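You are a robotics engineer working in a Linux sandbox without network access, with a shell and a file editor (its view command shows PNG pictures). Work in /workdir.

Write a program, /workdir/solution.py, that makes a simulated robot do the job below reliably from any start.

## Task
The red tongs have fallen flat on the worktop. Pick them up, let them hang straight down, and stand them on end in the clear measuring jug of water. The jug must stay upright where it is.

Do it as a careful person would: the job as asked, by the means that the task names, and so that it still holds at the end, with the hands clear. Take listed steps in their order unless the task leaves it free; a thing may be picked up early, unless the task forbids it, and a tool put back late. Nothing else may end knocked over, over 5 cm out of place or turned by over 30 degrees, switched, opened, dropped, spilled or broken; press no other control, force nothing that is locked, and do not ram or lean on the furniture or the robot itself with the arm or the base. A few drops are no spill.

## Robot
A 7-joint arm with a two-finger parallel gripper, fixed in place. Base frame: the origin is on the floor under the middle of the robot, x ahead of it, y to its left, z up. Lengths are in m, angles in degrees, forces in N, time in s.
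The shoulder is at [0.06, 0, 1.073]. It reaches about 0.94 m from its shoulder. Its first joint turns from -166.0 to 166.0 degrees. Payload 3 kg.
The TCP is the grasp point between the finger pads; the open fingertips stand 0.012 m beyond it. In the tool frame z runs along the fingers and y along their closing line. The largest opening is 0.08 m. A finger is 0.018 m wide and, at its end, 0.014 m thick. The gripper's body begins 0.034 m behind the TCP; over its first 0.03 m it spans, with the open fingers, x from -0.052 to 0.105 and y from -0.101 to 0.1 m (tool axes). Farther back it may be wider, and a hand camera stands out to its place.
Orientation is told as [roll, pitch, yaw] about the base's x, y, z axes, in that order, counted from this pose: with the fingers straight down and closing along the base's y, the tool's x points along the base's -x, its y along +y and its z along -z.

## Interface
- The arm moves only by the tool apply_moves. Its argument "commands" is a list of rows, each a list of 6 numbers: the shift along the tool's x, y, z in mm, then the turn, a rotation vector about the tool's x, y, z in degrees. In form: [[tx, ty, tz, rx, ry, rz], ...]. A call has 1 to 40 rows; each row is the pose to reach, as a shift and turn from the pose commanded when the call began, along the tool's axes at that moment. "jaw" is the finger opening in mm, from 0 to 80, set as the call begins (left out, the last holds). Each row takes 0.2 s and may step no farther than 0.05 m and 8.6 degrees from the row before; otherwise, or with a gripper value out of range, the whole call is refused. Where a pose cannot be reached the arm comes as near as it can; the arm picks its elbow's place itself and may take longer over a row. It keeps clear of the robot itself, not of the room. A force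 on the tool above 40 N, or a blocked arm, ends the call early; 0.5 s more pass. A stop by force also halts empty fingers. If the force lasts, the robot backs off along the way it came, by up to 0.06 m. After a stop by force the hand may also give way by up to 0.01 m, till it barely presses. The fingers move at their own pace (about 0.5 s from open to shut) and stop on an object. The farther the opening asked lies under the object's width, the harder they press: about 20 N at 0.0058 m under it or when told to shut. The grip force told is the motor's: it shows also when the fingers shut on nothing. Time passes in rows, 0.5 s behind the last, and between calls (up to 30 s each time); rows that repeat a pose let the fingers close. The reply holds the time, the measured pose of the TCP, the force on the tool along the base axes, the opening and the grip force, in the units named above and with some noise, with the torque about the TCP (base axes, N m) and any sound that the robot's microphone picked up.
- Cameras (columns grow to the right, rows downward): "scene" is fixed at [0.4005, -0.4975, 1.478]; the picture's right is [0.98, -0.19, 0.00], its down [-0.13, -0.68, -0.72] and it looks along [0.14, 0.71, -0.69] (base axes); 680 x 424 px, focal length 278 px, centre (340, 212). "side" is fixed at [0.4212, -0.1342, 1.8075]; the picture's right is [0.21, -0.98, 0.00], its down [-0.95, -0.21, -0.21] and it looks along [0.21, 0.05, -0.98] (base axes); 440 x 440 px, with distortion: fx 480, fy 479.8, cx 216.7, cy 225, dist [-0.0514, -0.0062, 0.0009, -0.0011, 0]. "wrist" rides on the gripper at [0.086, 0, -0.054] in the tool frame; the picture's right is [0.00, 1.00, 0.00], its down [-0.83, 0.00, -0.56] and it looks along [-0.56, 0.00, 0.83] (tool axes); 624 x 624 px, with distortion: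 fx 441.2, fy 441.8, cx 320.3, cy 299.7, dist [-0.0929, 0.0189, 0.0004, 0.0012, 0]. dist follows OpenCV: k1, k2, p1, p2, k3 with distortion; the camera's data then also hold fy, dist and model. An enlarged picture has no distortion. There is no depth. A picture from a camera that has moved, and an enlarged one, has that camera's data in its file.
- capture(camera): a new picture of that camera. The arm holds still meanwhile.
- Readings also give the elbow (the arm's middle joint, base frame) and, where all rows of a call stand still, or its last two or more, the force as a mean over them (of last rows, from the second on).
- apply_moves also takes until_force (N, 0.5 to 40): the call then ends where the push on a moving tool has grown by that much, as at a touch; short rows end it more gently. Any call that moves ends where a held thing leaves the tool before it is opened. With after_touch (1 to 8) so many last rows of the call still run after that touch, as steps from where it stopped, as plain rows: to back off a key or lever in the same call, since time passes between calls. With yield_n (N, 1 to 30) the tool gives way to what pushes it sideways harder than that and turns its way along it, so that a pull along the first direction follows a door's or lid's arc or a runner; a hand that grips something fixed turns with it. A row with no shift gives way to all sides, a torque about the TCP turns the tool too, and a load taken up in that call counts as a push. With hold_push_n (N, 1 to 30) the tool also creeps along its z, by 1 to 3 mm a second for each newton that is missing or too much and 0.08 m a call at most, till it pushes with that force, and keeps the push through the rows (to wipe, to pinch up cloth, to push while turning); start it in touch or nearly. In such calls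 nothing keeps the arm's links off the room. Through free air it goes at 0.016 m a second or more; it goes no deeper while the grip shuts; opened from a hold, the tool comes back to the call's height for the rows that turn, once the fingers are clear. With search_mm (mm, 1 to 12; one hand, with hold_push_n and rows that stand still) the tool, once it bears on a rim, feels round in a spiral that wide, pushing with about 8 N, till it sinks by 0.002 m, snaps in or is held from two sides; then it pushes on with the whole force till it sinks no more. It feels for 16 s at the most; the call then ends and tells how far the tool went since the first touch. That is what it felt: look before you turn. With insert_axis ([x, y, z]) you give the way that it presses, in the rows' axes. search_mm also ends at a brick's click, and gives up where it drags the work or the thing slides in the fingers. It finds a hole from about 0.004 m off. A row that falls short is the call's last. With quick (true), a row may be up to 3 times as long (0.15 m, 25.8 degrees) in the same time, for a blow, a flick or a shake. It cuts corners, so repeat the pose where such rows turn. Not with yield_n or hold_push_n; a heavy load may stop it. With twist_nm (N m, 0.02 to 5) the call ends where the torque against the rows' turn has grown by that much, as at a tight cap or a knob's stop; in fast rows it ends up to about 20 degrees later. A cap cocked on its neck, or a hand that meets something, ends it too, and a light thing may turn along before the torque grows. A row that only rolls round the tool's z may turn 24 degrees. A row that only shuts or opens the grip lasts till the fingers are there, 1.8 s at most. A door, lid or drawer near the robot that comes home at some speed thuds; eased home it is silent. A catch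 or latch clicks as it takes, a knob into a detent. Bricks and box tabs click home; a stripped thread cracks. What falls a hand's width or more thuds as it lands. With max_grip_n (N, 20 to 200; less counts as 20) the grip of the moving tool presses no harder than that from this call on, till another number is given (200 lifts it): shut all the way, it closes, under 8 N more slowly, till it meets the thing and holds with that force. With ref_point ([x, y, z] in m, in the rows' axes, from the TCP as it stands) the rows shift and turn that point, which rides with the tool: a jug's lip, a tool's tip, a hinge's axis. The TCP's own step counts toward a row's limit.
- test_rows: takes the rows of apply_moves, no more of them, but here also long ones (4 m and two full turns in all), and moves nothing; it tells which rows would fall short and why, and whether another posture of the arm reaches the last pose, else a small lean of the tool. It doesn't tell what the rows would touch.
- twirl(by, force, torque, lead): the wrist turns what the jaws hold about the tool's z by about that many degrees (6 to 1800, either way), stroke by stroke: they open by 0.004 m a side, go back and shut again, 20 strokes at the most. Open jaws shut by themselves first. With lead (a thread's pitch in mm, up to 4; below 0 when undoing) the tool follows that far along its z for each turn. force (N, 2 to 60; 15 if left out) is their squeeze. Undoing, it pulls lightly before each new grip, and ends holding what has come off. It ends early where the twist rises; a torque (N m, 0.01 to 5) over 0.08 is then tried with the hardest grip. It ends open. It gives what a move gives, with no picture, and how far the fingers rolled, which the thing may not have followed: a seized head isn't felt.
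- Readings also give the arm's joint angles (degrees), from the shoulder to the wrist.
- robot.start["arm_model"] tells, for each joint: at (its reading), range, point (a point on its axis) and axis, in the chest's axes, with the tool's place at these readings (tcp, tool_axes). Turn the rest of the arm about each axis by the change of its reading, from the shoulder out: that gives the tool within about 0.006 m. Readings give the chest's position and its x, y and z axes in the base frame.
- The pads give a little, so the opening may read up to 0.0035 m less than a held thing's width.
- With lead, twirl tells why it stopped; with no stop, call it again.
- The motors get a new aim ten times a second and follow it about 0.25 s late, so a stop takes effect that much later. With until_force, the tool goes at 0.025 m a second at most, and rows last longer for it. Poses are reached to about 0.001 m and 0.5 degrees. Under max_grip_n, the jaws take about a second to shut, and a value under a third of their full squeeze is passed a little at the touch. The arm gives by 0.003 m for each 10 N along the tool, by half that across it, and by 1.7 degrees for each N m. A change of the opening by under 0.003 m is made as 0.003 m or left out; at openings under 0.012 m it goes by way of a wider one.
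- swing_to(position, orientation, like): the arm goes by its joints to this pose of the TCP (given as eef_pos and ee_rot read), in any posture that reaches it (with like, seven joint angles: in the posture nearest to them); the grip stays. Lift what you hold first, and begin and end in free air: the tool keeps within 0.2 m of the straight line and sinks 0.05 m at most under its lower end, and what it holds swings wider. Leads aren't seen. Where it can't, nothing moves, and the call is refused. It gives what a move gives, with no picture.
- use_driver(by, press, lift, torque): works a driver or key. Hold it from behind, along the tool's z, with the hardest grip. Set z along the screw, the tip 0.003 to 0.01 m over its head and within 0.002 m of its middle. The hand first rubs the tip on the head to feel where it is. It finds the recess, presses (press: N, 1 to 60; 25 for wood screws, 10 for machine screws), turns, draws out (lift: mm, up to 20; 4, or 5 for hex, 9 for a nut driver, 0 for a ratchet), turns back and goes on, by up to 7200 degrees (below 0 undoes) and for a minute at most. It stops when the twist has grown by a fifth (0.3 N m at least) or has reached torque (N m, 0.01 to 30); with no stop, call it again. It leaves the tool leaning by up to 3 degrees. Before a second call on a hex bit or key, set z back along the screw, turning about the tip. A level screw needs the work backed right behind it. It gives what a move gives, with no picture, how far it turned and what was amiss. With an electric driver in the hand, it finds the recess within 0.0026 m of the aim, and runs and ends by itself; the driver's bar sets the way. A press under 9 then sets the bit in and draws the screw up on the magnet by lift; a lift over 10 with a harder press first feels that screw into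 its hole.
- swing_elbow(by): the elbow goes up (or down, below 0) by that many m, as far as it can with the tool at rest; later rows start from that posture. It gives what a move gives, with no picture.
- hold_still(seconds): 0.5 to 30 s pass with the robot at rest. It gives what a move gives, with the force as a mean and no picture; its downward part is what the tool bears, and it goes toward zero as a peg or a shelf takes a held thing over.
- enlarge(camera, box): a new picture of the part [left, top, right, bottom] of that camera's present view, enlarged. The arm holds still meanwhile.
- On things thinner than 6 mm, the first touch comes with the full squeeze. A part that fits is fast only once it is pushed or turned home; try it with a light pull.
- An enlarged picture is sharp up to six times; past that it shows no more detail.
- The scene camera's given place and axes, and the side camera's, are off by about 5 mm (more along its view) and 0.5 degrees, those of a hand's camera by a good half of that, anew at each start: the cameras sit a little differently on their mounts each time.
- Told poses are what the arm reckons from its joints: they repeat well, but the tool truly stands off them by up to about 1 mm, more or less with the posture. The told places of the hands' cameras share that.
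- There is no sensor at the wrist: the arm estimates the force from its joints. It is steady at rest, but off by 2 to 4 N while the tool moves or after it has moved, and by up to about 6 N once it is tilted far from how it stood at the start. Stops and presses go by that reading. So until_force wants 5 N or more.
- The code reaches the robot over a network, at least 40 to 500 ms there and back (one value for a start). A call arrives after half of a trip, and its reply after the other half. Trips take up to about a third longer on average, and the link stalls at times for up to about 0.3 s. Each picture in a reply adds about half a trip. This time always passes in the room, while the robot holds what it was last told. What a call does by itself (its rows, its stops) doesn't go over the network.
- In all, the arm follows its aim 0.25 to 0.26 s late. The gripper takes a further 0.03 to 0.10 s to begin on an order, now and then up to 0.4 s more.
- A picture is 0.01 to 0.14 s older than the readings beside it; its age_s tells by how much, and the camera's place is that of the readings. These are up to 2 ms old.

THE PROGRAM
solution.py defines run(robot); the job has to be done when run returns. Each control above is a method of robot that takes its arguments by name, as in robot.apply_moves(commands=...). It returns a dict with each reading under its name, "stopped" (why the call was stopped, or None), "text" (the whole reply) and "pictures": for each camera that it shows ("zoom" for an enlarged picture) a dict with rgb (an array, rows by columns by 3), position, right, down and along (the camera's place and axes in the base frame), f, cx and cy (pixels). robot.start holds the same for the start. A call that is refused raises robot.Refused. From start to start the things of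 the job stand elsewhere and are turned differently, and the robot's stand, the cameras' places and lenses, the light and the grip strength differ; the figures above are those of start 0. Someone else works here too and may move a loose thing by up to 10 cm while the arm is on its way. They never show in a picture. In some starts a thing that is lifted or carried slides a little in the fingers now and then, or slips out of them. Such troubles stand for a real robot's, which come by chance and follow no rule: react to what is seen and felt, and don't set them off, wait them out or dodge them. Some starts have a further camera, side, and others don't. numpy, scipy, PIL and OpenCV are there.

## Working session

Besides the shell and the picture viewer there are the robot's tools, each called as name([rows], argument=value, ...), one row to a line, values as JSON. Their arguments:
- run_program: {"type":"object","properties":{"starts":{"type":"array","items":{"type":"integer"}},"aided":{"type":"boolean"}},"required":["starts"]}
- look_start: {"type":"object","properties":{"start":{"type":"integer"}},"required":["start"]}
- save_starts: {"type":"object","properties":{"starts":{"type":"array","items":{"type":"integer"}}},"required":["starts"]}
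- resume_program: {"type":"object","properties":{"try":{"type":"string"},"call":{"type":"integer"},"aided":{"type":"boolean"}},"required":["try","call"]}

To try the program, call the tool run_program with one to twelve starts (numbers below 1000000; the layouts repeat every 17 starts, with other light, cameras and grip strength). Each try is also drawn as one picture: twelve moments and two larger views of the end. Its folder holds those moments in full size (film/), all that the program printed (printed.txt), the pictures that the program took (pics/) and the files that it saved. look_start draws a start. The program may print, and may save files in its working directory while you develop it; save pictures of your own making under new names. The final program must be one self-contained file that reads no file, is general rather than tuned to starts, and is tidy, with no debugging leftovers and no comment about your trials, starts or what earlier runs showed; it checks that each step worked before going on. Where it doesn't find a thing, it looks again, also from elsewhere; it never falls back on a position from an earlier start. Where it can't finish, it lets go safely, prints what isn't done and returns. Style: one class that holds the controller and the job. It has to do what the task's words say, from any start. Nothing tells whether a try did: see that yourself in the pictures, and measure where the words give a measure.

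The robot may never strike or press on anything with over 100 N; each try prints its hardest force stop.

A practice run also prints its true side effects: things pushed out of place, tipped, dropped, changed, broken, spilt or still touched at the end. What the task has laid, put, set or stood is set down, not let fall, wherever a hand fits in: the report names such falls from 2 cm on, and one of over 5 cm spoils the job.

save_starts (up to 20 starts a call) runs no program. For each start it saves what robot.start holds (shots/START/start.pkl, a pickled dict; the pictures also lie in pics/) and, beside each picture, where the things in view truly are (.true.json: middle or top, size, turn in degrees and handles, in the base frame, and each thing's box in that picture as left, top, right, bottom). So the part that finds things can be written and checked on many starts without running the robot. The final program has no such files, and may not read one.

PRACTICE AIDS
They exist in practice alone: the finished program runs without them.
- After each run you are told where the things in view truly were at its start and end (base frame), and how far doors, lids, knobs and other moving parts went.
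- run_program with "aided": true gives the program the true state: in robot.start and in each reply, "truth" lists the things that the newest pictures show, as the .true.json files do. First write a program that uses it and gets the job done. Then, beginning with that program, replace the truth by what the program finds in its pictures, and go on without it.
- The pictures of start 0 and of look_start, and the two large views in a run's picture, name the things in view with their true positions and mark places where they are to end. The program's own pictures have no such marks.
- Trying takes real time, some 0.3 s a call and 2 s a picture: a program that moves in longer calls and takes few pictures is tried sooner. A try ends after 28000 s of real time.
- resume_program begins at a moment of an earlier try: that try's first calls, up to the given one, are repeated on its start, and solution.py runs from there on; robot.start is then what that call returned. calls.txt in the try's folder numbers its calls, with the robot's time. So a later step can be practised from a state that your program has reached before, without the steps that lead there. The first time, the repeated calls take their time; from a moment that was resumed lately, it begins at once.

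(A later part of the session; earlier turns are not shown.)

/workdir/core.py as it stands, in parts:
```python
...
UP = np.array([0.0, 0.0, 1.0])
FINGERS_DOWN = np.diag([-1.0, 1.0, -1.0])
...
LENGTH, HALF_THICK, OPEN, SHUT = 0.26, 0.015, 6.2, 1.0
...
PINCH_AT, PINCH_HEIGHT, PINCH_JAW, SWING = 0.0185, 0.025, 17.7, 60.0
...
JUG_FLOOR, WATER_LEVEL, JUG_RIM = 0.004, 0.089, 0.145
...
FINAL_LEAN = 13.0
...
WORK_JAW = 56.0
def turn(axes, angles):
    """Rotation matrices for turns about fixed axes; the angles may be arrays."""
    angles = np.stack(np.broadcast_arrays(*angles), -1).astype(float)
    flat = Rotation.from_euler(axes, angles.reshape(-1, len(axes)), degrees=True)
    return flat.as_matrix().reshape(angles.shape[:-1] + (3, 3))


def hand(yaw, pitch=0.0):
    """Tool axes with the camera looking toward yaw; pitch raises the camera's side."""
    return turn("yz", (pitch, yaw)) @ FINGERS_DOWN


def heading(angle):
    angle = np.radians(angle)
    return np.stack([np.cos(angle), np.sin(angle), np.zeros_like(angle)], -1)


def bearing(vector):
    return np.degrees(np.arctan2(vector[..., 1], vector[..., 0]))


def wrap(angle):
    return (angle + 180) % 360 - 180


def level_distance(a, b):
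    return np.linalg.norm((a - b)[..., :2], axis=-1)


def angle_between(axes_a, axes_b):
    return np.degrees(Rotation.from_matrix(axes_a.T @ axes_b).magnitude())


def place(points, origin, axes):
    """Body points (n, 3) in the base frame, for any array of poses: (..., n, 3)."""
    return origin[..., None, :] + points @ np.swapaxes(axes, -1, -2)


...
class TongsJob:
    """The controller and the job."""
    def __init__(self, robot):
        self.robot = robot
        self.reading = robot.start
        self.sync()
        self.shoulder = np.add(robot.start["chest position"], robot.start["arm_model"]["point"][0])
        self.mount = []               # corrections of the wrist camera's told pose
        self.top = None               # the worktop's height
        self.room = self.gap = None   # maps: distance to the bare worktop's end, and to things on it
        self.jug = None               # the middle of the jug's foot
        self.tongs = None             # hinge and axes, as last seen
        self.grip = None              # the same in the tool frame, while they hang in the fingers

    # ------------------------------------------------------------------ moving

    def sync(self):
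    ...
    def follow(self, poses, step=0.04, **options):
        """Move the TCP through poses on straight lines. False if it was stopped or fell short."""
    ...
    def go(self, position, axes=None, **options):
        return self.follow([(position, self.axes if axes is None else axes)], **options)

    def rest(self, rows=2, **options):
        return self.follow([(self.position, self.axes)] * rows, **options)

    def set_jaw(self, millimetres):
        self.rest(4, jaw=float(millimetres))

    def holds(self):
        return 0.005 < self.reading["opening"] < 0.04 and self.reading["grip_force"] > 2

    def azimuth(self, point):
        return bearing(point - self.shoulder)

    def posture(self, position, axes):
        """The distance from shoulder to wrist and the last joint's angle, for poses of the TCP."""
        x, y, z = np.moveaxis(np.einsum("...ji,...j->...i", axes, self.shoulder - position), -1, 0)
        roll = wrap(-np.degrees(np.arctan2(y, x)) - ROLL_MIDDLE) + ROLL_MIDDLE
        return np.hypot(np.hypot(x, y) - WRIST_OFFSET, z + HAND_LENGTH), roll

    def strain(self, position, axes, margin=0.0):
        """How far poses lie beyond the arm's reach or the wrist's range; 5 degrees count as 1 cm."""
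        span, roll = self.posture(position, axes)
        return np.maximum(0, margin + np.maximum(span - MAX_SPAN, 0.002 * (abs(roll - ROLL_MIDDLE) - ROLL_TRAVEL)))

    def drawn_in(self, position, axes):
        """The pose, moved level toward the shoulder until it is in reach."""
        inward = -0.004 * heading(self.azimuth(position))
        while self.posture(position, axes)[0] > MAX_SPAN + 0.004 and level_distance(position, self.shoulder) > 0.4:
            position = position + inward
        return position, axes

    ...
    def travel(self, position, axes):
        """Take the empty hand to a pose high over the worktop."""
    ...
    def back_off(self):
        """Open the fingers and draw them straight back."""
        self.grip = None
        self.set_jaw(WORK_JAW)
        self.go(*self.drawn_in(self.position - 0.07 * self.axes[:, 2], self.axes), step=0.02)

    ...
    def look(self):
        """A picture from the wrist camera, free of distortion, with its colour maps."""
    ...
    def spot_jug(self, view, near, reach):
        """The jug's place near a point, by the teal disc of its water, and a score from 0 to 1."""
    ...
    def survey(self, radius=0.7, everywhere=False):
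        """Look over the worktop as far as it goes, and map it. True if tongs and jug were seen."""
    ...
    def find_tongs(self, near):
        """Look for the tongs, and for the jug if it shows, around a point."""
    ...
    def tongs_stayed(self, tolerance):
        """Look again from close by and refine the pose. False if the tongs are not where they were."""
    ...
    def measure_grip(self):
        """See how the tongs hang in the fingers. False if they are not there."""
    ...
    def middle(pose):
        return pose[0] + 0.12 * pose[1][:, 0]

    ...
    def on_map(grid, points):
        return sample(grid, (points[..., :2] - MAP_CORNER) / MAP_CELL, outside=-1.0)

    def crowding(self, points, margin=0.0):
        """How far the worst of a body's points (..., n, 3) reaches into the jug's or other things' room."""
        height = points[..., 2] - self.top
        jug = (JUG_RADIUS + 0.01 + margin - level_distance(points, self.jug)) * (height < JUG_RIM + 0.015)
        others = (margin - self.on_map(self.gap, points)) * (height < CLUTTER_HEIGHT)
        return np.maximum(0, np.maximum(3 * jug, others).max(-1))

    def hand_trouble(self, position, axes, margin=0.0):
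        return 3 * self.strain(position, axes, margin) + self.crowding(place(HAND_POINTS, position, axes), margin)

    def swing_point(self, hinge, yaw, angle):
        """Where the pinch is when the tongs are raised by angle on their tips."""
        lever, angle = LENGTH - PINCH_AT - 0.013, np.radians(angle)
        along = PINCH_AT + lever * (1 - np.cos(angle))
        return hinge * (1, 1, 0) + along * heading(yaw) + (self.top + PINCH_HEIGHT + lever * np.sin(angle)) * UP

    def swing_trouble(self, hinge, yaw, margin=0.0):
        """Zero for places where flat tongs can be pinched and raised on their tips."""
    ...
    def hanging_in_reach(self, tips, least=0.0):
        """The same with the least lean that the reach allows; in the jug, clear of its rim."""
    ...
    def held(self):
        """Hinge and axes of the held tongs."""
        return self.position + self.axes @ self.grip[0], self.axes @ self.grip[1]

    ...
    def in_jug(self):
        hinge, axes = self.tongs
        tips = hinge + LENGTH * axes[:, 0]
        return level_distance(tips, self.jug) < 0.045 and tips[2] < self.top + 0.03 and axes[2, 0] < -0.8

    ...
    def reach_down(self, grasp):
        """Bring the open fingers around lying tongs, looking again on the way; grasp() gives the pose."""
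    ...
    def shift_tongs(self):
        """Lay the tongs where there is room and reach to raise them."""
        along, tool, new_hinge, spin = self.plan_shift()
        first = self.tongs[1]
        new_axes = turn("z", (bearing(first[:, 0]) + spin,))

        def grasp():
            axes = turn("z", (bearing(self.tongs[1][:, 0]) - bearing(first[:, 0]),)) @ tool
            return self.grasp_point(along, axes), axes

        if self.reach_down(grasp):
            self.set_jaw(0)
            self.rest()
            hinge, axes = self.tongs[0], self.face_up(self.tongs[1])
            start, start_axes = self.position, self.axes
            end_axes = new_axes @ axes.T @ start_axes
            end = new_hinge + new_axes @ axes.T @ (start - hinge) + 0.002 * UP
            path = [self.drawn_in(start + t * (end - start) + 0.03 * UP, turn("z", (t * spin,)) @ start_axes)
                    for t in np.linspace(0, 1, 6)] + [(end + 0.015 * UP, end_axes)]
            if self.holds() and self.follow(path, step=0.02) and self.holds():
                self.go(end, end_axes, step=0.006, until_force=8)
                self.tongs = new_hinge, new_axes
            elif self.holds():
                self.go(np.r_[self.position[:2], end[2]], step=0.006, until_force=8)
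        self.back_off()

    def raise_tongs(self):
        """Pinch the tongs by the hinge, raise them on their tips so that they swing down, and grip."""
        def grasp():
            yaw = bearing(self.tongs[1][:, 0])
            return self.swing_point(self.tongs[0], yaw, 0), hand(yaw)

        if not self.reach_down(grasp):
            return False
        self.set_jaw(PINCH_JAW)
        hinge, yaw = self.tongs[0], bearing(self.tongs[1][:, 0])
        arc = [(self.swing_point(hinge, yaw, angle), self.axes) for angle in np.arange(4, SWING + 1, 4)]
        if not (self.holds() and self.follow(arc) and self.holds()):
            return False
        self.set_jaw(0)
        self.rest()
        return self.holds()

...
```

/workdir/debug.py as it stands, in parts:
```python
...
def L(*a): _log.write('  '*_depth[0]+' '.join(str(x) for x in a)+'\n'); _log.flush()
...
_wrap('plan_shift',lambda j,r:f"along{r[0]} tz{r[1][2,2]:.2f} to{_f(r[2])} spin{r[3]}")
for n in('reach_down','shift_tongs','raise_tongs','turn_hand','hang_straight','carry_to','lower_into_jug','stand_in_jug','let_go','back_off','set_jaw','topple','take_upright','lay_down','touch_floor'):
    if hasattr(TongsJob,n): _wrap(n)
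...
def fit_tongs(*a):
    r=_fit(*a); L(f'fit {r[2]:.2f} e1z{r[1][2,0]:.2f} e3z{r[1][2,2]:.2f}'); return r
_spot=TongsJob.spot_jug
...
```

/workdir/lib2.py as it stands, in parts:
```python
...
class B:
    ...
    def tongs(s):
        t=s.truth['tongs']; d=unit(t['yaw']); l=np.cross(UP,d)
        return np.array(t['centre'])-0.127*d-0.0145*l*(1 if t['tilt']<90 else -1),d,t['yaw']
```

View /workdir/v/a.png

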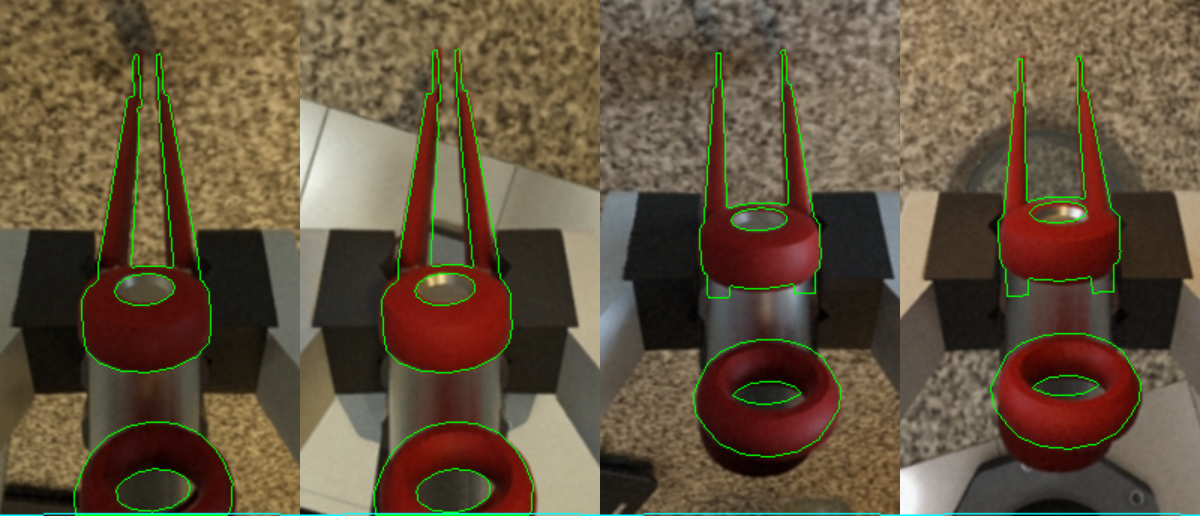

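```bash
cd /workdir && python - <<'E'
s=open('core.py').read()
a=s.index("    def raise_tongs(self):")
s=s[:a]+'''    def topple(self):
        """Tip tongs that rest on one arm back onto their face."""
        def astride():
            point = self.middle(self.tongs) * (1, 1, 0) + (self.top + 0.042) * UP
            poses = [(point, hand(bearing(self.tongs[1][:, 0]) + flip)) for flip in (0, 180)]
            return min(poses, key=lambda pose: self.hand_trouble(*pose))

        if self.reach_down(astride):
            ends = [self.position + side * self.axes[:, 1] for side in (0.055, -0.055)]
            self.go(min(ends, key=lambda end: 5 * self.hand_trouble(end, self.axes) - self.on_map(self.room, end)),
                    step=0.008, until_force=8)

    def take_upright(self):
        """Grip tongs that stand on their tips."""
        def grasp():
            hinge, axes = self.tongs
            tools = [axes * face @ turn("y", (-swing,)) @ FINGERS_DOWN for swing in (SWING, 75, 90)
                     for face in ((1, 1, 1), (1, -1, -1))]
            position = hinge + 0.014 * axes[:, 0]
            return position, min(tools, key=lambda tool: self.strain(position - 0.05 * tool[:, 2], tool, 0.005))

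        self.set_jaw(WORK_JAW)
        position, tool = grasp()
        self.travel(position - 0.14 * tool[:, 2], tool)
        for distance, tolerance in ((0.1, 0.015), (0.045, 0.008)):
            position, tool = grasp()
            if not (self.go(position - distance * tool[:, 2], tool) and self.tongs_stayed(tolerance)):
                return False
        self.swung = [grasp()]
        if not self.follow(self.swung, step=0.012):
            return False
        self.set_jaw(0)
        self.rest()
        return self.holds()

    def raise_tongs(self):
        """Pinch the tongs by the hinge, raise them on their tips so that they swing down, and grip."""
        def grasp():
            yaw = bearing(self.tongs[1][:, 0])
            return self.swing_point(self.tongs[0], yaw, 0), hand(yaw)

        if not self.reach_down(grasp):
            return False
        self.set_jaw(PINCH_JAW)
        hinge, yaw = self.tongs[0], bearing(self.tongs[1][:, 0])
        self.swung = [(self.swing_point(hinge, yaw, angle), self.axes) for angle in np.arange(0, SWING + 1, 4)]
        if not (self.holds() and self.follow(self.swung) and self.holds()):
            return False
        self.set_jaw(0)
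        self.rest()
        return self.holds()

    def turn_hand(self):
        """Turn the hand, with the tips just over the worktop, until its camera faces away from the robot."""
        self.go(*self.drawn_in(self.position + max(0.0, self.top + 0.025 - self.tips()[2]) * UP, self.axes), step=0.01)
        self.turned = [(self.position, self.axes)]
        roll = self.posture(self.position, self.axes)[1]
        if roll < -140 or not self.holds():
            return self.holds()
        pivot = (self.position + self.tips()) / 2
        shifts = np.mgrid[-0.2:0.21:0.02, -0.2:0.21:0.02, 0:1].reshape(3, -1).T
        spin = roll + 165 + wrap(self.azimuth(pivot + shifts) - self.azimuth(self.position))
        stations = np.array([(x, 0, 0) for x in (0.14, 0.2, LENGTH)])
        cost, paths = 0.5 * np.linalg.norm(shifts, axis=1), []
        for t in np.linspace(0, 1, 13)[1:]:
            spun = turn("z", (t * spin,))
            position = pivot + min(1, 3 * t) * shifts + spun @ (self.position - pivot)
            axes = spun @ self.axes
            points = place(place(stations, *self.grip), position, axes)
            room = self.on_map(self.room, points).min(-1)
            cost = cost + 10 * self.strain(position, axes) + 3 * self.crowding(points, 0.02) - 0.15 * np.minimum(room, 0.1)
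            paths.append((position, axes))
        best = cost.argmin()
        self.turned += [(position[best], axes[best]) for position, axes in paths]
        return self.follow(self.turned[1:], step=0.025) and self.holds()

    def hang_straight(self):
        """Tilt the hand about the tips until the tongs are seen to hang straight down."""
        for _ in range(4):
            tips = self.tips()
            tips[2] = max(tips[2], self.top + 0.025)
            self.go(*self.hanging_in_reach(tips), step=0.02)
            if not self.measure_grip():
                return False
            if angle_between(self.hanging_in_reach(self.tips())[1], self.axes) < 3:
                return True
        return False

    def carry_to(self, point):
        """Lift the tips over the rim's height and take them across to a point."""
        start, end = self.tips(), np.r_[point[:2], self.top + JUG_RIM + 0.03]
        lifted = np.r_[start[:2], end[2]]
        tips = np.r_[np.linspace(start, lifted, int(abs(end[2] - start[2]) / 0.02) + 2)[1:],
                     np.linspace(lifted, end, int(level_distance(start, end) / 0.025) + 2)[1:]]
        return self.follow([self.hanging_in_reach(p) for p in tips], step=0.03) and self.holds()

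    def jug_stayed(self):
        """Look at the jug under the tips and note its place. False if it is not where it was."""
        point, score = self.spot_jug(self.look(), self.jug, 0.16)
        if score < 0.48:
            return None
        before, self.jug = self.jug, point
        return level_distance(point, before) < 0.005

    def lower_into_jug(self):
        """Lower the tips to the jug's floor, and lean the tongs to just short of the rim."""
        floor, rim = self.top + JUG_FLOOR, self.top + JUG_RIM

        def pose(height):
            lean = np.interp(height, (floor + 0.015, floor + 0.06), (FINAL_LEAN, 0))
            return self.hanging_in_reach(np.r_[self.jug[:2], height], lean)

        if not (self.follow([pose(rim + 0.025), pose(rim - 0.025)], step=0.01, until_force=8)
                and self.measure_grip() and self.jug_stayed()):
            return False
        self.follow([pose(z) for z in np.linspace(rim - 0.03, floor + 0.015, 12)], until_force=8)
        for _ in range(3):
            if not (self.measure_grip() and self.tips()[2] < floor + 0.04):
                return False
            self.follow([pose(floor - 0.004)], step=0.002, until_force=5)
            if self.tips()[2] < floor + 0.008:
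                return self.holds()
        return False

    def stand_in_jug(self):
        """Take the gripped tongs into the jug. True when they rest on its floor, ready to be let go."""
        if not (self.measure_grip() and self.turn_hand() and self.measure_grip() and self.hang_straight()):
            return False
        origin = self.tips()
        for _ in range(8):
            if self.carry_to(self.jug):
                stayed = self.jug_stayed()
                if stayed is None:
                    if self.carry_to(self.jug - 0.09 * heading(self.azimuth(self.jug))):
                        self.jug_stayed()
                elif stayed and self.measure_grip() and self.lower_into_jug():
                    return True
            if not self.measure_grip():
                break
        if self.holds():
            self.carry_to(origin)
        return False

    def let_go(self):
        """Let the tongs open and settle before the fingers leave them."""
        self.set_jaw(1000 * self.reading["opening"] + 5)
        self.set_jaw(30)

    def lay_down(self):
        """Take the tongs back the way they came, and let them swing flat onto the worktop."""
        for way, jaw in ((self.turned, 0), (self.swung, PINCH_JAW)):
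            if way and self.holds():
                self.set_jaw(jaw)
                gaps = [np.linalg.norm(p - self.position) + 0.002 * angle_between(a, self.axes) for p, a in way]
                self.follow(way[int(np.argmin(gaps))::-1], step=0.015)

    def next_step(self):
        """Do what the tongs' pose calls for, and clear the hand. Returns where to look for them then."""
        hinge, axes = self.tongs
        self.swung, self.turned = [], []
        upright, tilt = axes[2, 0] < -0.8, np.degrees(np.arccos(min(1.0, abs(axes[2, 2]))))
        if not upright and tilt > 50:
            self.topple()
        elif not upright and (tilt > 6 or self.swing_trouble(hinge, bearing(axes[:, 0])) > 0.002):
            self.shift_tongs()
        elif (self.take_upright() if upright else self.raise_tongs()) and self.stand_in_jug():
            self.let_go()
        elif self.holds():
            self.lay_down()
            self.grip = None
        near = self.middle(self.tongs if self.grip is None else self.held())
        self.back_off()
        return near

    def search(self):
        return self.survey() or self.survey(0.8, everywhere=True)

    def run(self):
        found = self.search()
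        for _ in range(14):
            if not found or self.in_jug():
                break
            found = self.find_tongs(self.next_step()) or self.search()
        if not found:
            print("Not done: I can't see the tongs or the jug.")
        elif not self.in_jug():
            print("Not done: the tongs don't stand in the jug.")
        else:
            print("Done: the tongs stand in the jug.")


def run(robot):
    TongsJob(robot).run()
'''
s=s.replace('''                self.go(np.r_[self.position[:2], end[2]], step=0.006, until_force=8)
        self.back_off()
''','''                self.go(np.r_[self.position[:2], end[2]], step=0.006, until_force=8)
''')
s=s.replace('''while they hang in the fingers
''','''while they hang in the fingers
        self.swung = []               # the hand's poses while it raised them
        self.turned = []              # and while it turned them
''')
open('core.py','w').write(s)
d=open('debug.py').read()
d=d.replace("L(f'fit {r[2]:.2f} e1z","L(f'fit {r[3]:.2f} sp{r[2]:.1f} e1z")
d=d.replace("'back_off','set_jaw',","'back_off',")
open('debug.py','w').write(d)
E
cat core.py debug.py > solution.py; python -c "import solution"; rm -f log.txt
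```

```text
(no output)
```

run_program(starts=[2,7,0], aided=true)

```text
start 2: the program ran to its end; ended at 147 s after 98 calls; force stops 0; side effects: none; picture: runs/016_start2/film.png
truly, at the start (base frame, m): tongs middle [0.642, 0.253, 0.915], turned -45.0 degrees; measuring jug middle [0.685, -0.151, 0.972], turned 154.0 degrees
truly, at the end (base frame, m): tongs middle [0.657, -0.157, 1.038], turned -16.0 degrees; measuring jug middle [0.685, -0.151, 0.972], turned 154.0 degrees
truly, parts that move: kitchen scale tare button slides from 0 (shut) to 2 (open) mm: -0 at the start, -0 to -0 on the way, -0 at the end; right middle cupboard door turns from 0 (shut) to 108 (open) degrees: 0 at the start, 0 to 0 on the way, 0 at the end
Done: the tongs stand in the jug.

start 7: the program ran to its end; ended at 170 s after 108 calls; force stops 0; side effects: none; picture: runs/016_start7/film.png
truly, at the start (base frame, m): tongs middle [0.725, 0.27, 0.915], turned -89.0 degrees
truly, at the end (base frame, m): tongs middle [0.714, -0.267, 1.036], turned -24.0 degrees; measuring jug middle [0.747, -0.289, 0.972], turned -124.0 degrees
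truly, parts that move: left middle cupboard door turns from 0 (shut) to 108 (open) degrees: 0 at the start, 0 to 0 on the way, 0 at the end; kitchen scale tare button slides from 0 (shut) to 2 (open) mm: -0 at the start, -0 to -0 on the way, -0 at the end
Done: the tongs stand in the jug.

start 0: the program ran to its end; ended at 179 s after 126 calls; force stops 0; side effects: none; picture: runs/016_start0/film.png
truly, at the start (base frame, m): tongs middle [0.751, 0.059, 0.915], turned 71.0 degrees; measuring jug middle [0.632, -0.286, 0.972], turned 5.0 degrees
truly, at the end (base frame, m): tongs middle [0.571, -0.279, 1.036], turned -35.0 degrees; measuring jug middle [0.632, -0.286, 0.972], turned 5.0 degrees
truly, parts that move: kitchen scale tare button slides from 0 (shut) to 2 (open) mm: -0 at the start, -0 to -0 on the way, -0 at the end; right middle cupboard door turns from 0 (shut) to 108 (open) degrees: 0 at the start, 0 to 0 on the way, 0 at the end
Done: the tongs stand in the jug.
```

View /workdir/runs/016_start0/film.png

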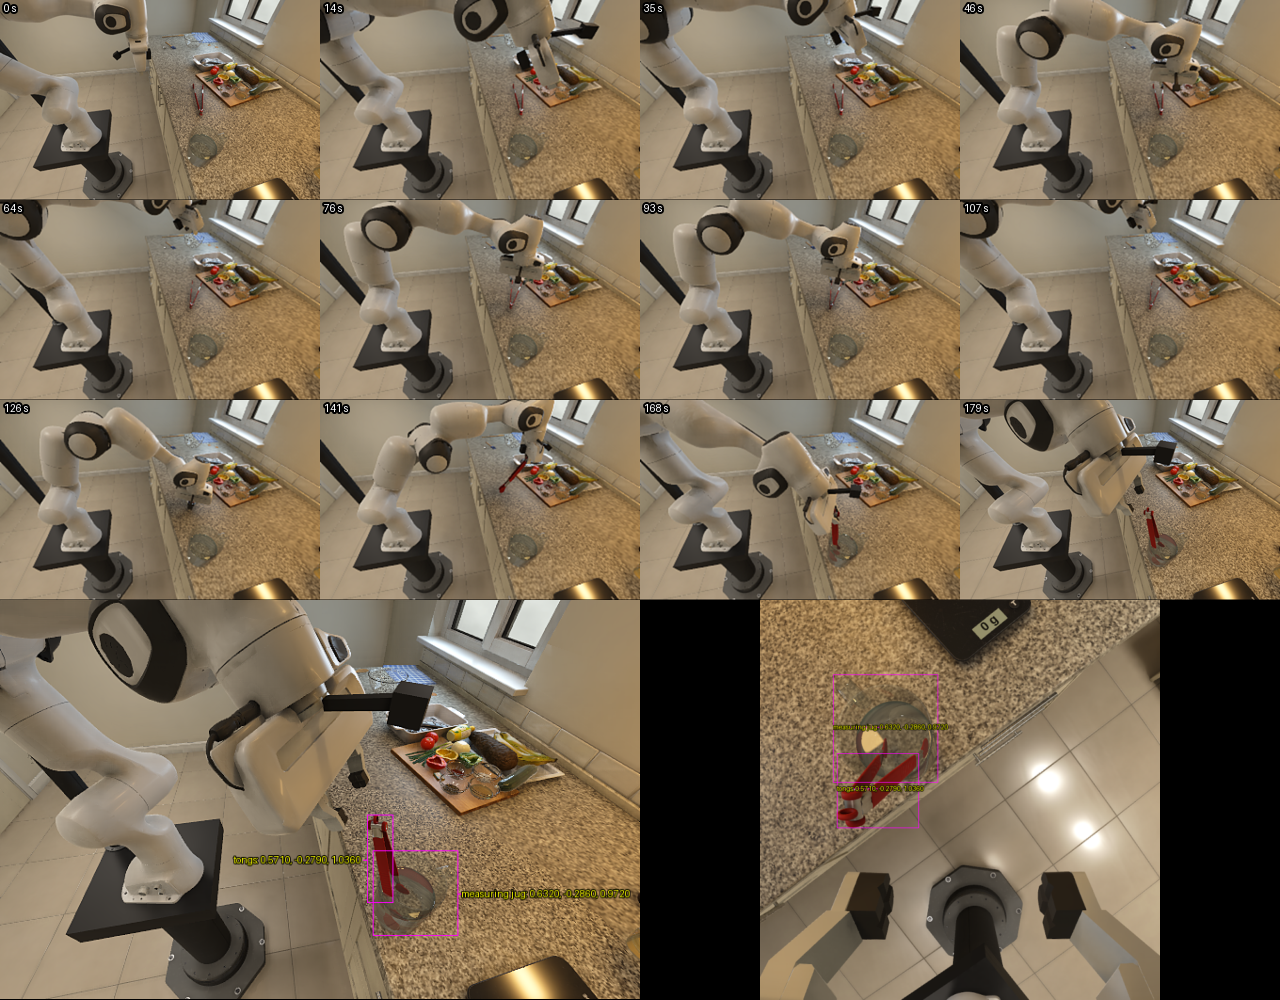

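```bash
cd /workdir && grep -v '^ *fit' runs/016_start0/log.txt | cut -c1-230
```

```text
  jug? [0.617 -0.287] 0.5
  jug? [0.617 -0.288] 0.74
    jug? [0.697 -0.164] 0.08
    jug? [0.623 -0.256] 0.35
  find_tongs True h[0.7240 -0.0663 0.9153] e1[0.32 0.95 0.01] e3z1.00 yaw71.3 #28 t36 o80.0 g0 p[0.682 -0.057 1.288] q[-16 107 -4 -178] T[0.751 0.059 0.915] y71 tl0 z0.9
survey True top0.899511870760381 jug[ 0.6168795  -0.28837505  0.89951187] #28 t36 o80.0 g0 p[0.682 -0.057 1.288] q[-16 107 -4 -178] T[0.751 0.059 0.915] y71 tl0 z0.9
    tongs_stayed True h[0.7227 -0.0672 0.9153] e1[0.32 0.95 0.01] e3z1.00 yaw71.3 #34 t46 o56.0 g0 p[0.731 -0.048 1.085] q[-3 87 1 -76] T[0.751 0.059 0.915] y71 tl0 z0.9
    tongs_stayed False h[0.7227 -0.0672 0.9153] e1[0.32 0.95 0.01] e3z1.00 yaw71.3 #37 t52 o56.0 g0 p[0.730 -0.049 0.980] q[1 96 -0 -75] T[0.736 0.107 0.915] y60 tl0 z0.9
  reach_down False  #37 t52 o56.0 g0 p[0.730 -0.049 0.980] q[1 96 -0 -75] T[0.736 0.107 0.915] y60 tl0 z0.9
raise_tongs False  #37 t52 o56.0 g0 p[0.730 -0.049 0.980] q[1 96 -0 -75] T[0.736 0.107 0.915] y60 tl0 z0.9
back_off None  #39 t55 o56.0 g0 p[0.729 -0.049 1.049] q[1 91 -0 -75] T[0.736 0.107 0.915] y60 tl0 z0.9
  jug? [0.617 -0.290] 0.4
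  jug? [0.697 -0.114] 0.09
find_tongs True h[0.6855 -0.0099 0.9166] e1[0.51 0.86 -0.00] e3z1.00 yaw59.6 #48 t66 o56.0 g0 p[0.667 0.139 1.287] q[-13 107 -3 -178] T[0.736 0.107 0.915] y60 tl0 z0.9
    tongs_stayed True h[0.6836 -0.0116 0.9166] e1[0.51 0.86 -0.00] e3z1.00 yaw59.6 #54 t76 o56.0 g0 p[0.695 0.006 1.085] q[-3 97 1 -60] T[0.736 0.107 0.915] y60 tl0 z0.9
    tongs_stayed True h[0.6836 -0.0121 0.9166] e1[0.51 0.86 -0.00] e3z1.00 yaw59.6 #57 t82 o56.0 g0 p[0.693 0.005 0.979] q[-2 106 1 -60] T[0.736 0.107 0.915] y60 tl0 z0.9
    tongs_stayed True h[0.6835 -0.0125 0.9166] e1[0.51 0.86 -0.00] e3z1.00 yaw59.7 #60 t86 o56.0 g0 p[0.693 0.004 0.925] q[0 108 0 -60] T[0.736 0.107 0.915] y60 tl0 z0.9
  reach_down True  #61 t87 o56.0 g0 p[0.693 0.003 0.924] q[0 108 0 -60] T[0.736 0.107 0.915] y60 tl0 z0.9
  !!STOP 63 apply_moves stopped in row 10: the held thing left the tool; the commanded pose is now the measured on [0.713 0.039 1.054] F [0.0 -0.6 -2.1] o 0.0179 None
raise_tongs False  #63 t91 o17.9 g0 p[0.713 0.039 1.054] q[1 95 -0 -56] T[0.732 0.103 0.915] y60 tl0 z0.9
back_off None  #65 t94 o55.9 g0 p[0.713 0.039 1.125] q[2 87 -0 -56] T[0.732 0.103 0.915] y60 tl0 z0.9
  jug? [0.617 -0.288] 0.32
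  jug? [0.523 -0.120] 0.07
find_tongs True h[0.6814 -0.0139 0.9160] e1[0.51 0.86 -0.00] e3z1.00 yaw59.6 #73 t104 o55.9 g0 p[0.645 0.174 1.287] q[-4 110 -1 -179] T[0.732 0.103 0.915] y60 tl0 z0.9
    tongs_stayed True h[0.6798 -0.0154 0.9160] e1[0.51 0.86 -0.00] e3z1.00 yaw59.6 #79 t113 o55.9 g0 p[0.690 0.003 1.085] q[-4 98 1 -60] T[0.732 0.103 0.915] y60 tl0 z0.9
    tongs_stayed True h[0.6798 -0.0157 0.9160] e1[0.51 0.86 -0.00] e3z1.00 yaw59.6 #82 t119 o55.9 g0 p[0.689 0.001 0.980] q[1 107 0 -60] T[0.732 0.103 0.915] y60 tl0 z0.9
    tongs_stayed True h[0.6795 -0.0161 0.9160] e1[0.51 0.86 -0.00] e3z1.00 yaw59.6 #85 t123 o55.9 g0 p[0.689 0.001 0.925] q[1 109 -0 -60] T[0.732 0.103 0.915] y60 tl0 z0.9
  reach_down True  #86 t124 o55.9 g0 p[0.689 0.001 0.925] q[1 109 -0 -60] T[0.732 0.103 0.915] y60 tl0 z0.9
raise_tongs True  #90 t132 o17.5 g19 p[0.746 0.099 1.123] q[4 75 -1 -51] T[0.773 0.155 1.024] y52 tl59 z0.9
  measure_grip True a60.2 s10.4 off-2.1 y1.2 side-0.4 tips[0.811 0.207 0.907] tilt29.8 #92 t133 o17.5 g19 p[0.746 0.099 1.123] q[4 75 -2 -51] T[0.773 0.155 1.024] y52 tl59 z0.9
  turn_hand True  #95 t141 o16.9 g18 p[0.781 0.107 1.141] q[18 56 -11 -162] T[0.721 0.109 1.041] y164 tl61 z0.915
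  measure_grip True a60.9 s11.3 off-1.9 y1.2 side-0.5 tips[0.659 0.119 0.924] tilt29.1 #97 t142 o16.9 g19 p[0.781 0.106 1.141] q[18 56 -11 -162] T[0.721 0.109 1.041] y164 tl61 z0.915
    measure_grip True a62.1 s11.1 off-2.6 y1.1 side-0.8 tips[0.663 0.121 0.924] tilt1.2 #100 t145 o16.9 g19 p[0.660 0.120 1.174] q[21 120 1 -178] T[0.659 0.116 1.058] y91 tl91 z0.922
  hang_straight True  #100 t145 o16.9 g19 p[0.660 0.120 1.174] q[21 120 1 -178] T[0.659 0.116 1.058] y91 tl91 z0.922
  carry_to True  #102 t152 o17.1 g19 p[0.619 -0.289 1.323] q[-2 94 -2 -177] T[0.613 -0.292 1.207] y67 tl89 z1.071
    jug? [0.617 -0.288] 0.75
  jug_stayed True [0.617 -0.288 0.900] #104 t152 o17.1 g18 p[0.619 -0.289 1.323] q[-2 94 -2 -177] T[0.613 -0.292 1.206] y67 tl89 z1.07
  measure_grip True a62.0 s11.1 off-2.3 y1.0 side-0.9 tips[0.617 -0.288 1.075] tilt0.1 #106 t153 o17.1 g19 p[0.619 -0.289 1.323] q[-2 94 -2 -177] T[0.613 -0.292 1.206] y67 tl89 z1.071
    measure_grip True a62.0 s11.1 off-2.2 y1.1 side-0.9 tips[0.617 -0.289 1.019] tilt0.0 #109 t157 o17.1 g18 p[0.619 -0.289 1.268] q[-2 103 -3 -176] T[0.613 -0.291 1.152] y67 tl89 z1.016
      jug? [0.617 -0.288] 0.77
    jug_stayed True [0.617 -0.288 0.900] #111 t158 o17.1 g18 p[0.619 -0.289 1.268] q[-2 103 -3 -176] T[0.613 -0.291 1.152] y67 tl89 z1.016
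    measure_grip True a62.0 s11.4 off-2.4 y0.9 side-0.8 tips[0.609 -0.285 0.919] tilt13.0 #114 t165 o17.1 g19 p[0.562 -0.259 1.161] q[0 138 -4 -174] T[0.579 -0.273 1.047] y-8 tl102 z0.911
    !!STOP 115 apply_moves stopped in row 7: the force on the tool changed by as much as was asked; the commanded pos [0.562 -0.259 1.154] F [-0.2 -0.7 -2.1] o 0.0171 5
  lower_into_jug True  #115 t168 o17.1 g18 p[0.562 -0.259 1.154] q[0 139 -5 -174] T[0.579 -0.273 1.040] y-8 tl102 z0.904
stand_in_jug True  #115 t168 o17.1 g18 p[0.562 -0.259 1.154] q[0 139 -5 -174] T[0.579 -0.273 1.040] y-8 tl102 z0.904
let_go None  #117 t171 o30.0 g0 p[0.562 -0.259 1.154] q[0 139 -5 -174] T[0.571 -0.279 1.036] y-35 tl110 z0.904
back_off None  #119 t174 o56.0 g0 p[0.522 -0.237 1.206] q[-1 141 -4 -174] T[0.571 -0.279 1.036] y-35 tl110 z0.904
  jug? [0.619 -0.290] 0.64
  jug? [0.621 -0.290] 0.55
find_tongs True h[0.5449 -0.2432 1.1554] e1[0.28 -0.20 -0.94] e3z0.35 yaw-35.2 #126 t179 o56.0 g0 p[0.468 -0.300 1.288] q[-6 127 -5 -176] T[0.571 -0.279 1.036] y-35 tl110 z0.904
```

```bash
cd /workdir && cat > sm.py <<'E'
import sys,glob,re
for d in sorted(glob.glob(f'runs/{sys.argv[1]}_start*'),key=lambda d:int(d.split('start')[1])):
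    L=open(d+'/log.txt').read().split('\n'); out=[]
    for l in L:
        w=l.split()
        if not w: continue
        n=re.search(r'#(\d+)',l); n=n.group(1) if n else ''
        if w[0] in('shift_tongs','topple','lay_down'): out.append(w[0][:5]+'#'+n)
        elif w[0] in('survey',): out.append('survey'+w[1][0])
        elif w[0] in('raise_tongs','take_upright','stand_in_jug'): out.append(w[0][:5]+w[1][0]+'#'+n)
        elif w[0] in('find_tongs','measure_grip','turn_hand','hang_straight','carry_to','lower_into_jug','jug_stayed','reach_down') and w[1]!='True': out.append(f'{w[0][:7]}{w[1][0]}#{n}')
        elif w[0].startswith('!!'):
            if 'as much as was asked' in l and l.rstrip().endswith(' 5'): continue
            out.append(w[0]+(w[1]+('(left)' if 'left the tool' in l else '(force)' if 'force' in l else '(?)') if w[0]=='!!STOP' else n))
        elif w[0]=='Traceback': out.append('CRASH')
    hs=[re.search(r'tilt([\d.]+)',L[i-1]) for i,l in enumerate(L) if l.strip().startswith('hang_straight True')]
    last=[l for l in L if l.startswith('find_tongs')]
    tl=re.search(r'tl(\d+)',last[-1]) if last else None; e=re.search(r'e1\[(.*?)\]',last[-1]) if last else None
    import math
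    print(d.split('start')[1],' '.join(out),'| hang',[h.group(1) for h in hs if h],'tl',tl and abs(int(tl.group(1))-90),'seen',e and round(math.degrees(math.asin(min(1,math.hypot(*map(float,e.group(1).split()[:2])))))))
E
python sm.py 016; grep -B3 'let_go' runs/016_start[27]/log.txt | cut -c1-220;  grep 'measure_grip' runs/016_start[27]/log.txt | cut -c1-220 | grep 'tips.* 0.9[01]'
```

```text
0 surveyT reach_dF#37 raiseF#37 !!STOP63(left) raiseF#63 raiseT#90 standT#115 | hang ['1.2'] tl 20 seen 20
2 surveyT reach_dF#36 raiseF#36 raiseT#63 standT#87 | hang ['1.0'] tl 13 seen 14
7 surveyT shift#44 raiseT#71 standT#96 | hang ['0.4'] tl 20 seen 21
runs/016_start2/log.txt-    !!STOP 87 apply_moves stopped in row 7: the force on the tool changed by as much as was asked; the commanded pos [0.639 -0.142 1.156] F [2.4 -2.0 0.4] o 0.0178 5
runs/016_start2/log.txt-  lower_into_jug True  #87 t135 o17.8 g17 p[0.639 -0.142 1.156] q[-1 129 -3 -176] T[0.657 -0.155 1.039] y1 tl102 z0.904
runs/016_start2/log.txt-stand_in_jug True  #87 t135 o17.8 g17 p[0.639 -0.142 1.156] q[-1 129 -3 -176] T[0.657 -0.155 1.039] y1 tl102 z0.904
runs/016_start2/log.txt:let_go None  #89 t138 o29.8 g0 p[0.639 -0.142 1.156] q[-1 129 -3 -176] T[0.656 -0.158 1.038] y-15 tl103 z0.904
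--
runs/016_start7/log.txt-    !!STOP 96 apply_moves stopped in row 6: the force on the tool changed by as much as was asked; the commanded pos [0.699 -0.253 1.152] F [1.4 -1.8 1.4] o 0.0158 5
runs/016_start7/log.txt-  lower_into_jug True  #96 t155 o15.8 g34 p[0.699 -0.253 1.152] q[-22 116 -0 -175] T[0.720 -0.262 1.040] y4 tl102 z0.903
runs/016_start7/log.txt-stand_in_jug True  #96 t155 o15.8 g34 p[0.699 -0.253 1.152] q[-22 116 -0 -175] T[0.720 -0.262 1.040] y4 tl102 z0.903
runs/016_start7/log.txt:let_go None  #98 t159 o30.4 g0 p[0.699 -0.253 1.152] q[-22 116 -0 -175] T[0.715 -0.270 1.037] y-22 tl109 z0.904
runs/016_start2/log.txt:  measure_grip True a58.3 s8.1 off-2.3 y0.5 side-0.1 tips[0.746 0.083 0.910] tilt31.7 #65 t100 o17.9 g18 p[0.651 0.178 1.123] q[-5 97 1 62] T[0.702 0.137 1.023] y-51 tl58 z0.9
runs/016_start2/log.txt:  measure_grip True a67.5 s9.1 off-3.9 y0.6 side-0.7 tips[0.666 0.135 0.909] tilt22.5 #70 t111 o17.4 g17 p[0.766 0.127 1.138] q[10 62 -6 -164] T[0.715 0.123 1.030] y167 tl67 z0.9
runs/016_start7/log.txt:  measure_grip True a60.4 s13.1 off-2.2 y0.9 side-0.6 tips[0.763 0.152 0.909] tilt29.6 #73 t115 o15.8 g34 p[0.716 0.267 1.123] q[-25 69 13 83] T[0.740 0.213 1.025] y-80 tl60 z0.9
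runs/016_start7/log.txt:    measure_grip True a60.6 s13.1 off-2.7 y1.6 side-0.4 tips[0.745 -0.274 0.918] tilt12.7 #95 t153 o15.8 g34 p[0.699 -0.253 1.159] q[-23 115 -1 -175] T[0.719 -0.263 1.047] y4 tl102 z0.911
```

run_program(starts=[103,105,106,107,108,110,111,112,113,114,115,116], aided=true)

```text
start 103: the program ran to its end; ended at 497 s after 355 calls; force stops 0; side effects: none; picture: runs/017_start103/film.png
truly, at the start (base frame, m): tongs middle [0.158, 0.72, 0.915], turned -45.0 degrees; measuring jug top [0.611, 0.477, 0.904], turned 26.0 degrees
truly, at the end (base frame, m): tongs middle [0.591, 0.438, 1.037], turned 35.0 degrees; lid middle [0.849, 0.481, 1.167], turned -25.0 degrees; measuring jug middle [0.624, 0.483, 0.972], turned 25.0 degrees; kitchen scale middle [0.679, 0.226, 0.909], turned -41.0 degrees; sunflower oil bottle middle [0.849, 0.481, 1.036], turned -25.0 degrees; kitchen scale tare button middle [0.664, 0.125, 0.919], slid to -0.0 (shut 0.0, open 0.002)
truly, parts that move: kitchen scale tare button slides from 0 (shut) to 2 (open) mm: -0 at the start, -0 to -0 on the way, -0 at the end; dial turns from 0 (shut) to 355 (open) degrees: 0 at the start, 0 to 0 on the way, 0 at the end
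Done: the tongs stand in the jug.

start 105: the program ran to its end; ended at 214 s after 134 calls; force stops 0; side effects: none; picture: runs/017_start105/film.png
truly, at the start (base frame, m): tongs middle [0.757, 0.138, 0.915], turned 91.0 degrees
truly, at the end (base frame, m): tongs middle [0.664, -0.149, 1.038], turned -16.0 degrees; measuring jug middle [0.698, -0.152, 0.972], turned -125.0 degrees
truly, parts that move: kitchen scale tare button slides from 0 (shut) to 2 (open) mm: -0 at the start, -0 to -0 on the way, -0 at the end
Done: the tongs stand in the jug.

start 106: the program ran to its end; ended at 262 s after 184 calls; force stops 0; side effects: none; picture: runs/017_start106/film.png
truly, at the start (base frame, m): tongs middle [0.686, 0.157, 0.915], turned -146.0 degrees
truly, at the end (base frame, m): tongs middle [0.736, -0.146, 1.035], turned -8.0 degrees; measuring jug middle [0.766, -0.181, 0.972], turned -112.0 degrees
truly, parts that move: kitchen scale tare button slides from 0 (shut) to 2 (open) mm: -0 at the start, -0 to -0 on the way, -0 at the end; right middle cupboard door turns from 0 (shut) to 108 (open) degrees: 0 at the start, 0 to 0 on the way, 0 at the end
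Done: the tongs stand in the jug.

start 107: the program ran to its end; ended at 163 s after 110 calls; force stops 0; side effects: none; picture: runs/017_start107/film.png
truly, at the start (base frame, m): tongs middle [0.023, 0.67, 0.915], turned -33.0 degrees; measuring jug middle [0.493, 0.547, 0.972], turned 175.0 degrees
truly, at the end (base frame, m): tongs middle [0.491, 0.506, 1.038], turned 45.0 degrees; measuring jug middle [0.493, 0.547, 0.972], turned 175.0 degrees; kitchen scale middle [0.608, 0.297, 0.909], turned -41.0 degrees; sunflower oil bottle middle [0.778, 0.552, 1.036], turned -25.0 degrees; kitchen scale tare button middle [0.593, 0.196, 0.919], slid to -0.0 (shut 0.0, open 0.002)
truly, parts that move: kitchen scale tare button slides from 0 (shut) to 2 (open) mm: -0 at the start, -0 to -0 on the way, -0 at the end; dial turns from 0 (shut) to 355 (open) degrees: 0 at the start, 0 to 0 on the way, 0 at the end; right middle cupboard door turns from 0 (shut) to 108 (open) degrees: 0 at the start, 0 to 0 on the way, 0 at the end
Done: the tongs stand in the jug.

start 108: the program ran to its end; ended at 390 s after 242 calls; force stops 0; side effects: none; picture: runs/017_start108/film.png
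truly, at the start (base frame, m): tongs middle [0.726, 0.074, 0.915], turned -156.0 degrees
truly, at the end (base frame, m): tongs middle [0.704, -0.229, 1.037], turned -24.0 degrees; measuring jug middle [0.731, -0.24, 0.972], turned -162.0 degrees
truly, parts that move: kitchen scale tare button slides from 0 (shut) to 2 (open) mm: -0 at the start, -0 to -0 on the way, -0 at the end
Done: the tongs stand in the jug.

start 110: the program ran to its end; ended at 322 s after 181 calls; force stops 0; side effects: none; picture: runs/017_start110/film.png
truly, at the start (base frame, m): tongs middle [0.717, 0.23, 0.915], turned -177.0 degrees
truly, at the end (base frame, m): tongs middle [0.848, -0.268, 1.035], turned -21.0 degrees; measuring jug middle [0.891, -0.253, 0.972], turned 83.0 degrees; kitchen scale middle [0.84, -0.52, 0.909], turned -86.0 degrees; lid middle [1.14, -0.46, 1.167], turned -70.0 degrees; kitchen scale tare button middle [0.758, -0.581, 0.919], slid to -0.0 (shut 0.0, open 0.002)
truly, parts that move: kitchen scale tare button slides from 0 (shut) to 2 (open) mm: -0 at the start, -0 to -0 on the way, -0 at the end
Done: the tongs stand in the jug.

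start 111: the program ran to its end; ended at 266 s after 136 calls; force stops 0; side effects: none; picture: runs/017_start111/film.png
truly, at the start (base frame, m): tongs middle [0.796, 0.29, 0.915], turned -75.0 degrees; measuring jug top [0.773, -0.118, 0.904], turned -80.0 degrees
truly, at the end (base frame, m): tongs middle [0.729, -0.125, 1.038], turned -15.0 degrees; measuring jug middle [0.776, -0.132, 0.972], turned -80.0 degrees
truly, parts that move: kitchen scale tare button slides from 0 (shut) to 2 (open) mm: -0 at the start, -0 to -0 on the way, -0 at the end
Done: the tongs stand in the jug.

start 112: the program ran to its end; ended at 164 s after 110 calls; force stops 0; side effects: none; picture: runs/017_start112/film.png
truly, at the start (base frame, m): tongs middle [0.269, 0.476, 0.915], turned -80.0 degrees; pepper bowl middle [0.385, 0.657, 0.937], turned -45.0 degrees; stock cube middle [0.335, 0.696, 0.923], turned -45.0 degrees; red pepper half middle [0.305, 0.751, 0.934], turned -42.0 degrees; oil bowl middle [0.467, 0.688, 0.937], turned -45.0 degrees; paprika bowl middle [0.381, 0.745, 0.937], turned -45.0 degrees; measuring jug middle [0.593, 0.45, 0.972], turned -127.0 degrees; chopping board middle [0.352, 0.777, 0.909], turned -33.0 degrees; salt bowl middle [0.46, 0.781, 0.937], turned -45.0 degrees; spring onion middle [0.295, 0.832, 0.922], turned -107.0 degrees; spring onion middle [0.276, 0.834, 0.922], turned -114.0 degrees; spring onion middle [0.257, 0.848, 0.923], turned -117.0 degrees
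truly, at the end (base frame, m): tongs middle [0.582, 0.424, 1.037], turned 33.0 degrees; lid middle [0.849, 0.41, 1.167], turned -25.0 degrees; measuring jug middle [0.593, 0.45, 0.972], turned -127.0 degrees; sunflower oil bottle middle [0.849, 0.41, 1.036], turned -25.0 degrees; kitchen scale middle [0.679, 0.156, 0.909], turned -41.0 degrees
truly, parts that move: kitchen scale tare button slides from 0 (shut) to 2 (open) mm: -0 at the start, -0 to -0 on the way, -0 at the end; dial turns from 0 (shut) to 355 (open) degrees: 0 at the start, 0 to 0 on the way, 0 at the end
Done: the tongs stand in the jug.

start 113: the program ran to its end; ended at 109 s after 82 calls; force stops 0; side effects: none; picture: runs/017_start113/film.png
truly, at the start (base frame, m): tongs middle [0.665, 0.122, 0.915], turned 135.0 degrees; measuring jug middle [0.62, -0.183, 0.972], turned 42.0 degrees
truly, at the end (base frame, m): tongs middle [0.566, -0.19, 1.037], turned -28.0 degrees; measuring jug middle [0.62, -0.183, 0.972], turned 42.0 degrees
truly, parts that move: kitchen scale tare button slides from 0 (shut) to 2 (open) mm: -0 at the start, -0 to -0 on the way, -0 at the end
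Done: the tongs stand in the jug.

start 114: the program ran to its end; ended at 167 s after 111 calls; force stops 0; side effects: none; picture: runs/017_start114/film.png
truly, at the start (base frame, m): tongs middle [0.663, 0.109, 0.915], turned 117.0 degrees; measuring jug middle [0.802, -0.211, 0.972], turned -141.0 degrees; kitchen scale tare button middle [0.758, -0.481, 0.919], slid to -0.0 (shut 0.0, open 0.002)
truly, at the end (base frame, m): tongs middle [0.772, -0.2, 1.035], turned -17.0 degrees; measuring jug middle [0.802, -0.211, 0.972], turned -141.0 degrees; kitchen scale tare button middle [0.758, -0.481, 0.919], slid to -0.0 (shut 0.0, open 0.002); kitchen scale middle [0.84, -0.42, 0.909], turned -86.0 degrees
truly, parts that move: kitchen scale tare button slides from 0 (shut) to 2 (open) mm: -0 at the start, -0 to -0 on the way, -0 at the end; right middle cupboard door turns from 0 (shut) to 108 (open) degrees: 0 at the start, 0 to 0 on the way, 0 at the end
Done: the tongs stand in the jug.

start 115: the program ran to its end; ended at 229 s after 136 calls; force stops 0; side effects: none; picture: runs/017_start115/film.png
truly, at the start (base frame, m): tongs middle [0.635, 0.29, 0.913], turned -46.0 degrees; measuring jug middle [0.652, -0.216, 0.972], turned 103.0 degrees
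truly, at the end (base frame, m): tongs middle [0.613, -0.227, 1.036], turned -31.0 degrees; measuring jug middle [0.652, -0.216, 0.972], turned 103.0 degrees
truly, parts that move: kitchen scale tare button slides from 0 (shut) to 2 (open) mm: -0 at the start, -0 to -0 on the way, -0 at the end
Done: the tongs stand in the jug.

start 116: the program ran to its end; ended at 254 s after 133 calls; force stops 0; side effects: none; picture: runs/017_start116/film.png
truly, at the start (base frame, m): tongs middle [0.789, 0.249, 0.915], turned -62.0 degrees; measuring jug top [0.9, -0.147, 0.904], turned 15.0 degrees
truly, at the end (base frame, m): tongs middle [0.852, -0.154, 1.036], turned -18.0 degrees; measuring jug middle [0.914, -0.143, 0.972], turned 15.0 degrees
Done: the tongs stand in the jug.
```

```bash
cd /workdir && python sm.py 017
```

```text
103 surveyT shift#47 raiseT#74 lower_iF#105 lower_iF#127 lower_iF#149 lower_iF#171 lower_iF#193 lower_iF#215 lower_iF#237 lower_iF#259 standF#263 !!SHORT270 lay_d#270 !!SHORT272 raiseT#297 lower_iF#328 standT#344 | hang ['0.7', '0.8'] tl 16 seen 17
105 surveyT shift#44 raiseT#71 standT#94 find_toF#105 surveyT | hang ['0.3'] tl 18 seen None
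106 surveyT reach_dF#36 shift#36 shift#63 !!STOP87(left) raiseT#90 measureF#92 standF#92 lay_d#95 shift#122 raiseT#149 standT#173 | hang ['0.4'] tl 22 seen 21
107 surveyT shift#46 raiseT#73 standT#98 | hang ['0.2'] tl 14 seen 15
108 surveyT reach_dF#36 shift#36 shift#63 raiseT#90 !!STOP95(left) turn_haF#95 standF#95 !!STOP121(left) shift#121 !!STOP146(left) raiseF#146 raiseT#173 !!STOP177(left) turn_haF#177 standF#177 raiseT#204 standT#231 | hang ['0.1'] tl 16 seen 15
110 surveyT shift#48 reach_dF#67 raiseF#67 shift#94 !!STOP119(left) raiseF#119 raiseT#146 standT#170 | hang ['0.4'] tl 21 seen 19
111 surveyT shift#44 raiseT#71 standT#95 find_toF#107 surveyT | hang ['0.4'] tl 14 seen None
112 surveyT shift#46 raiseT#73 standT#97 | hang ['0.2'] tl 17 seen 17
113 surveyT raiseT#47 standT#71 | hang ['0.2'] tl 19 seen 20
114 surveyT shift#48 raiseT#75 standT#100 | hang ['0.4'] tl 21 seen 21
115 surveyT raiseT#43 !!STOP48(left) turn_haF#48 standF#48 shift#74 raiseT#101 standT#125 | hang ['0.3'] tl 19 seen 20
116 surveyT reach_dF#41 shift#41 shift#68 raiseT#95 standT#122 | hang ['0.0'] tl 19 seen 20
```

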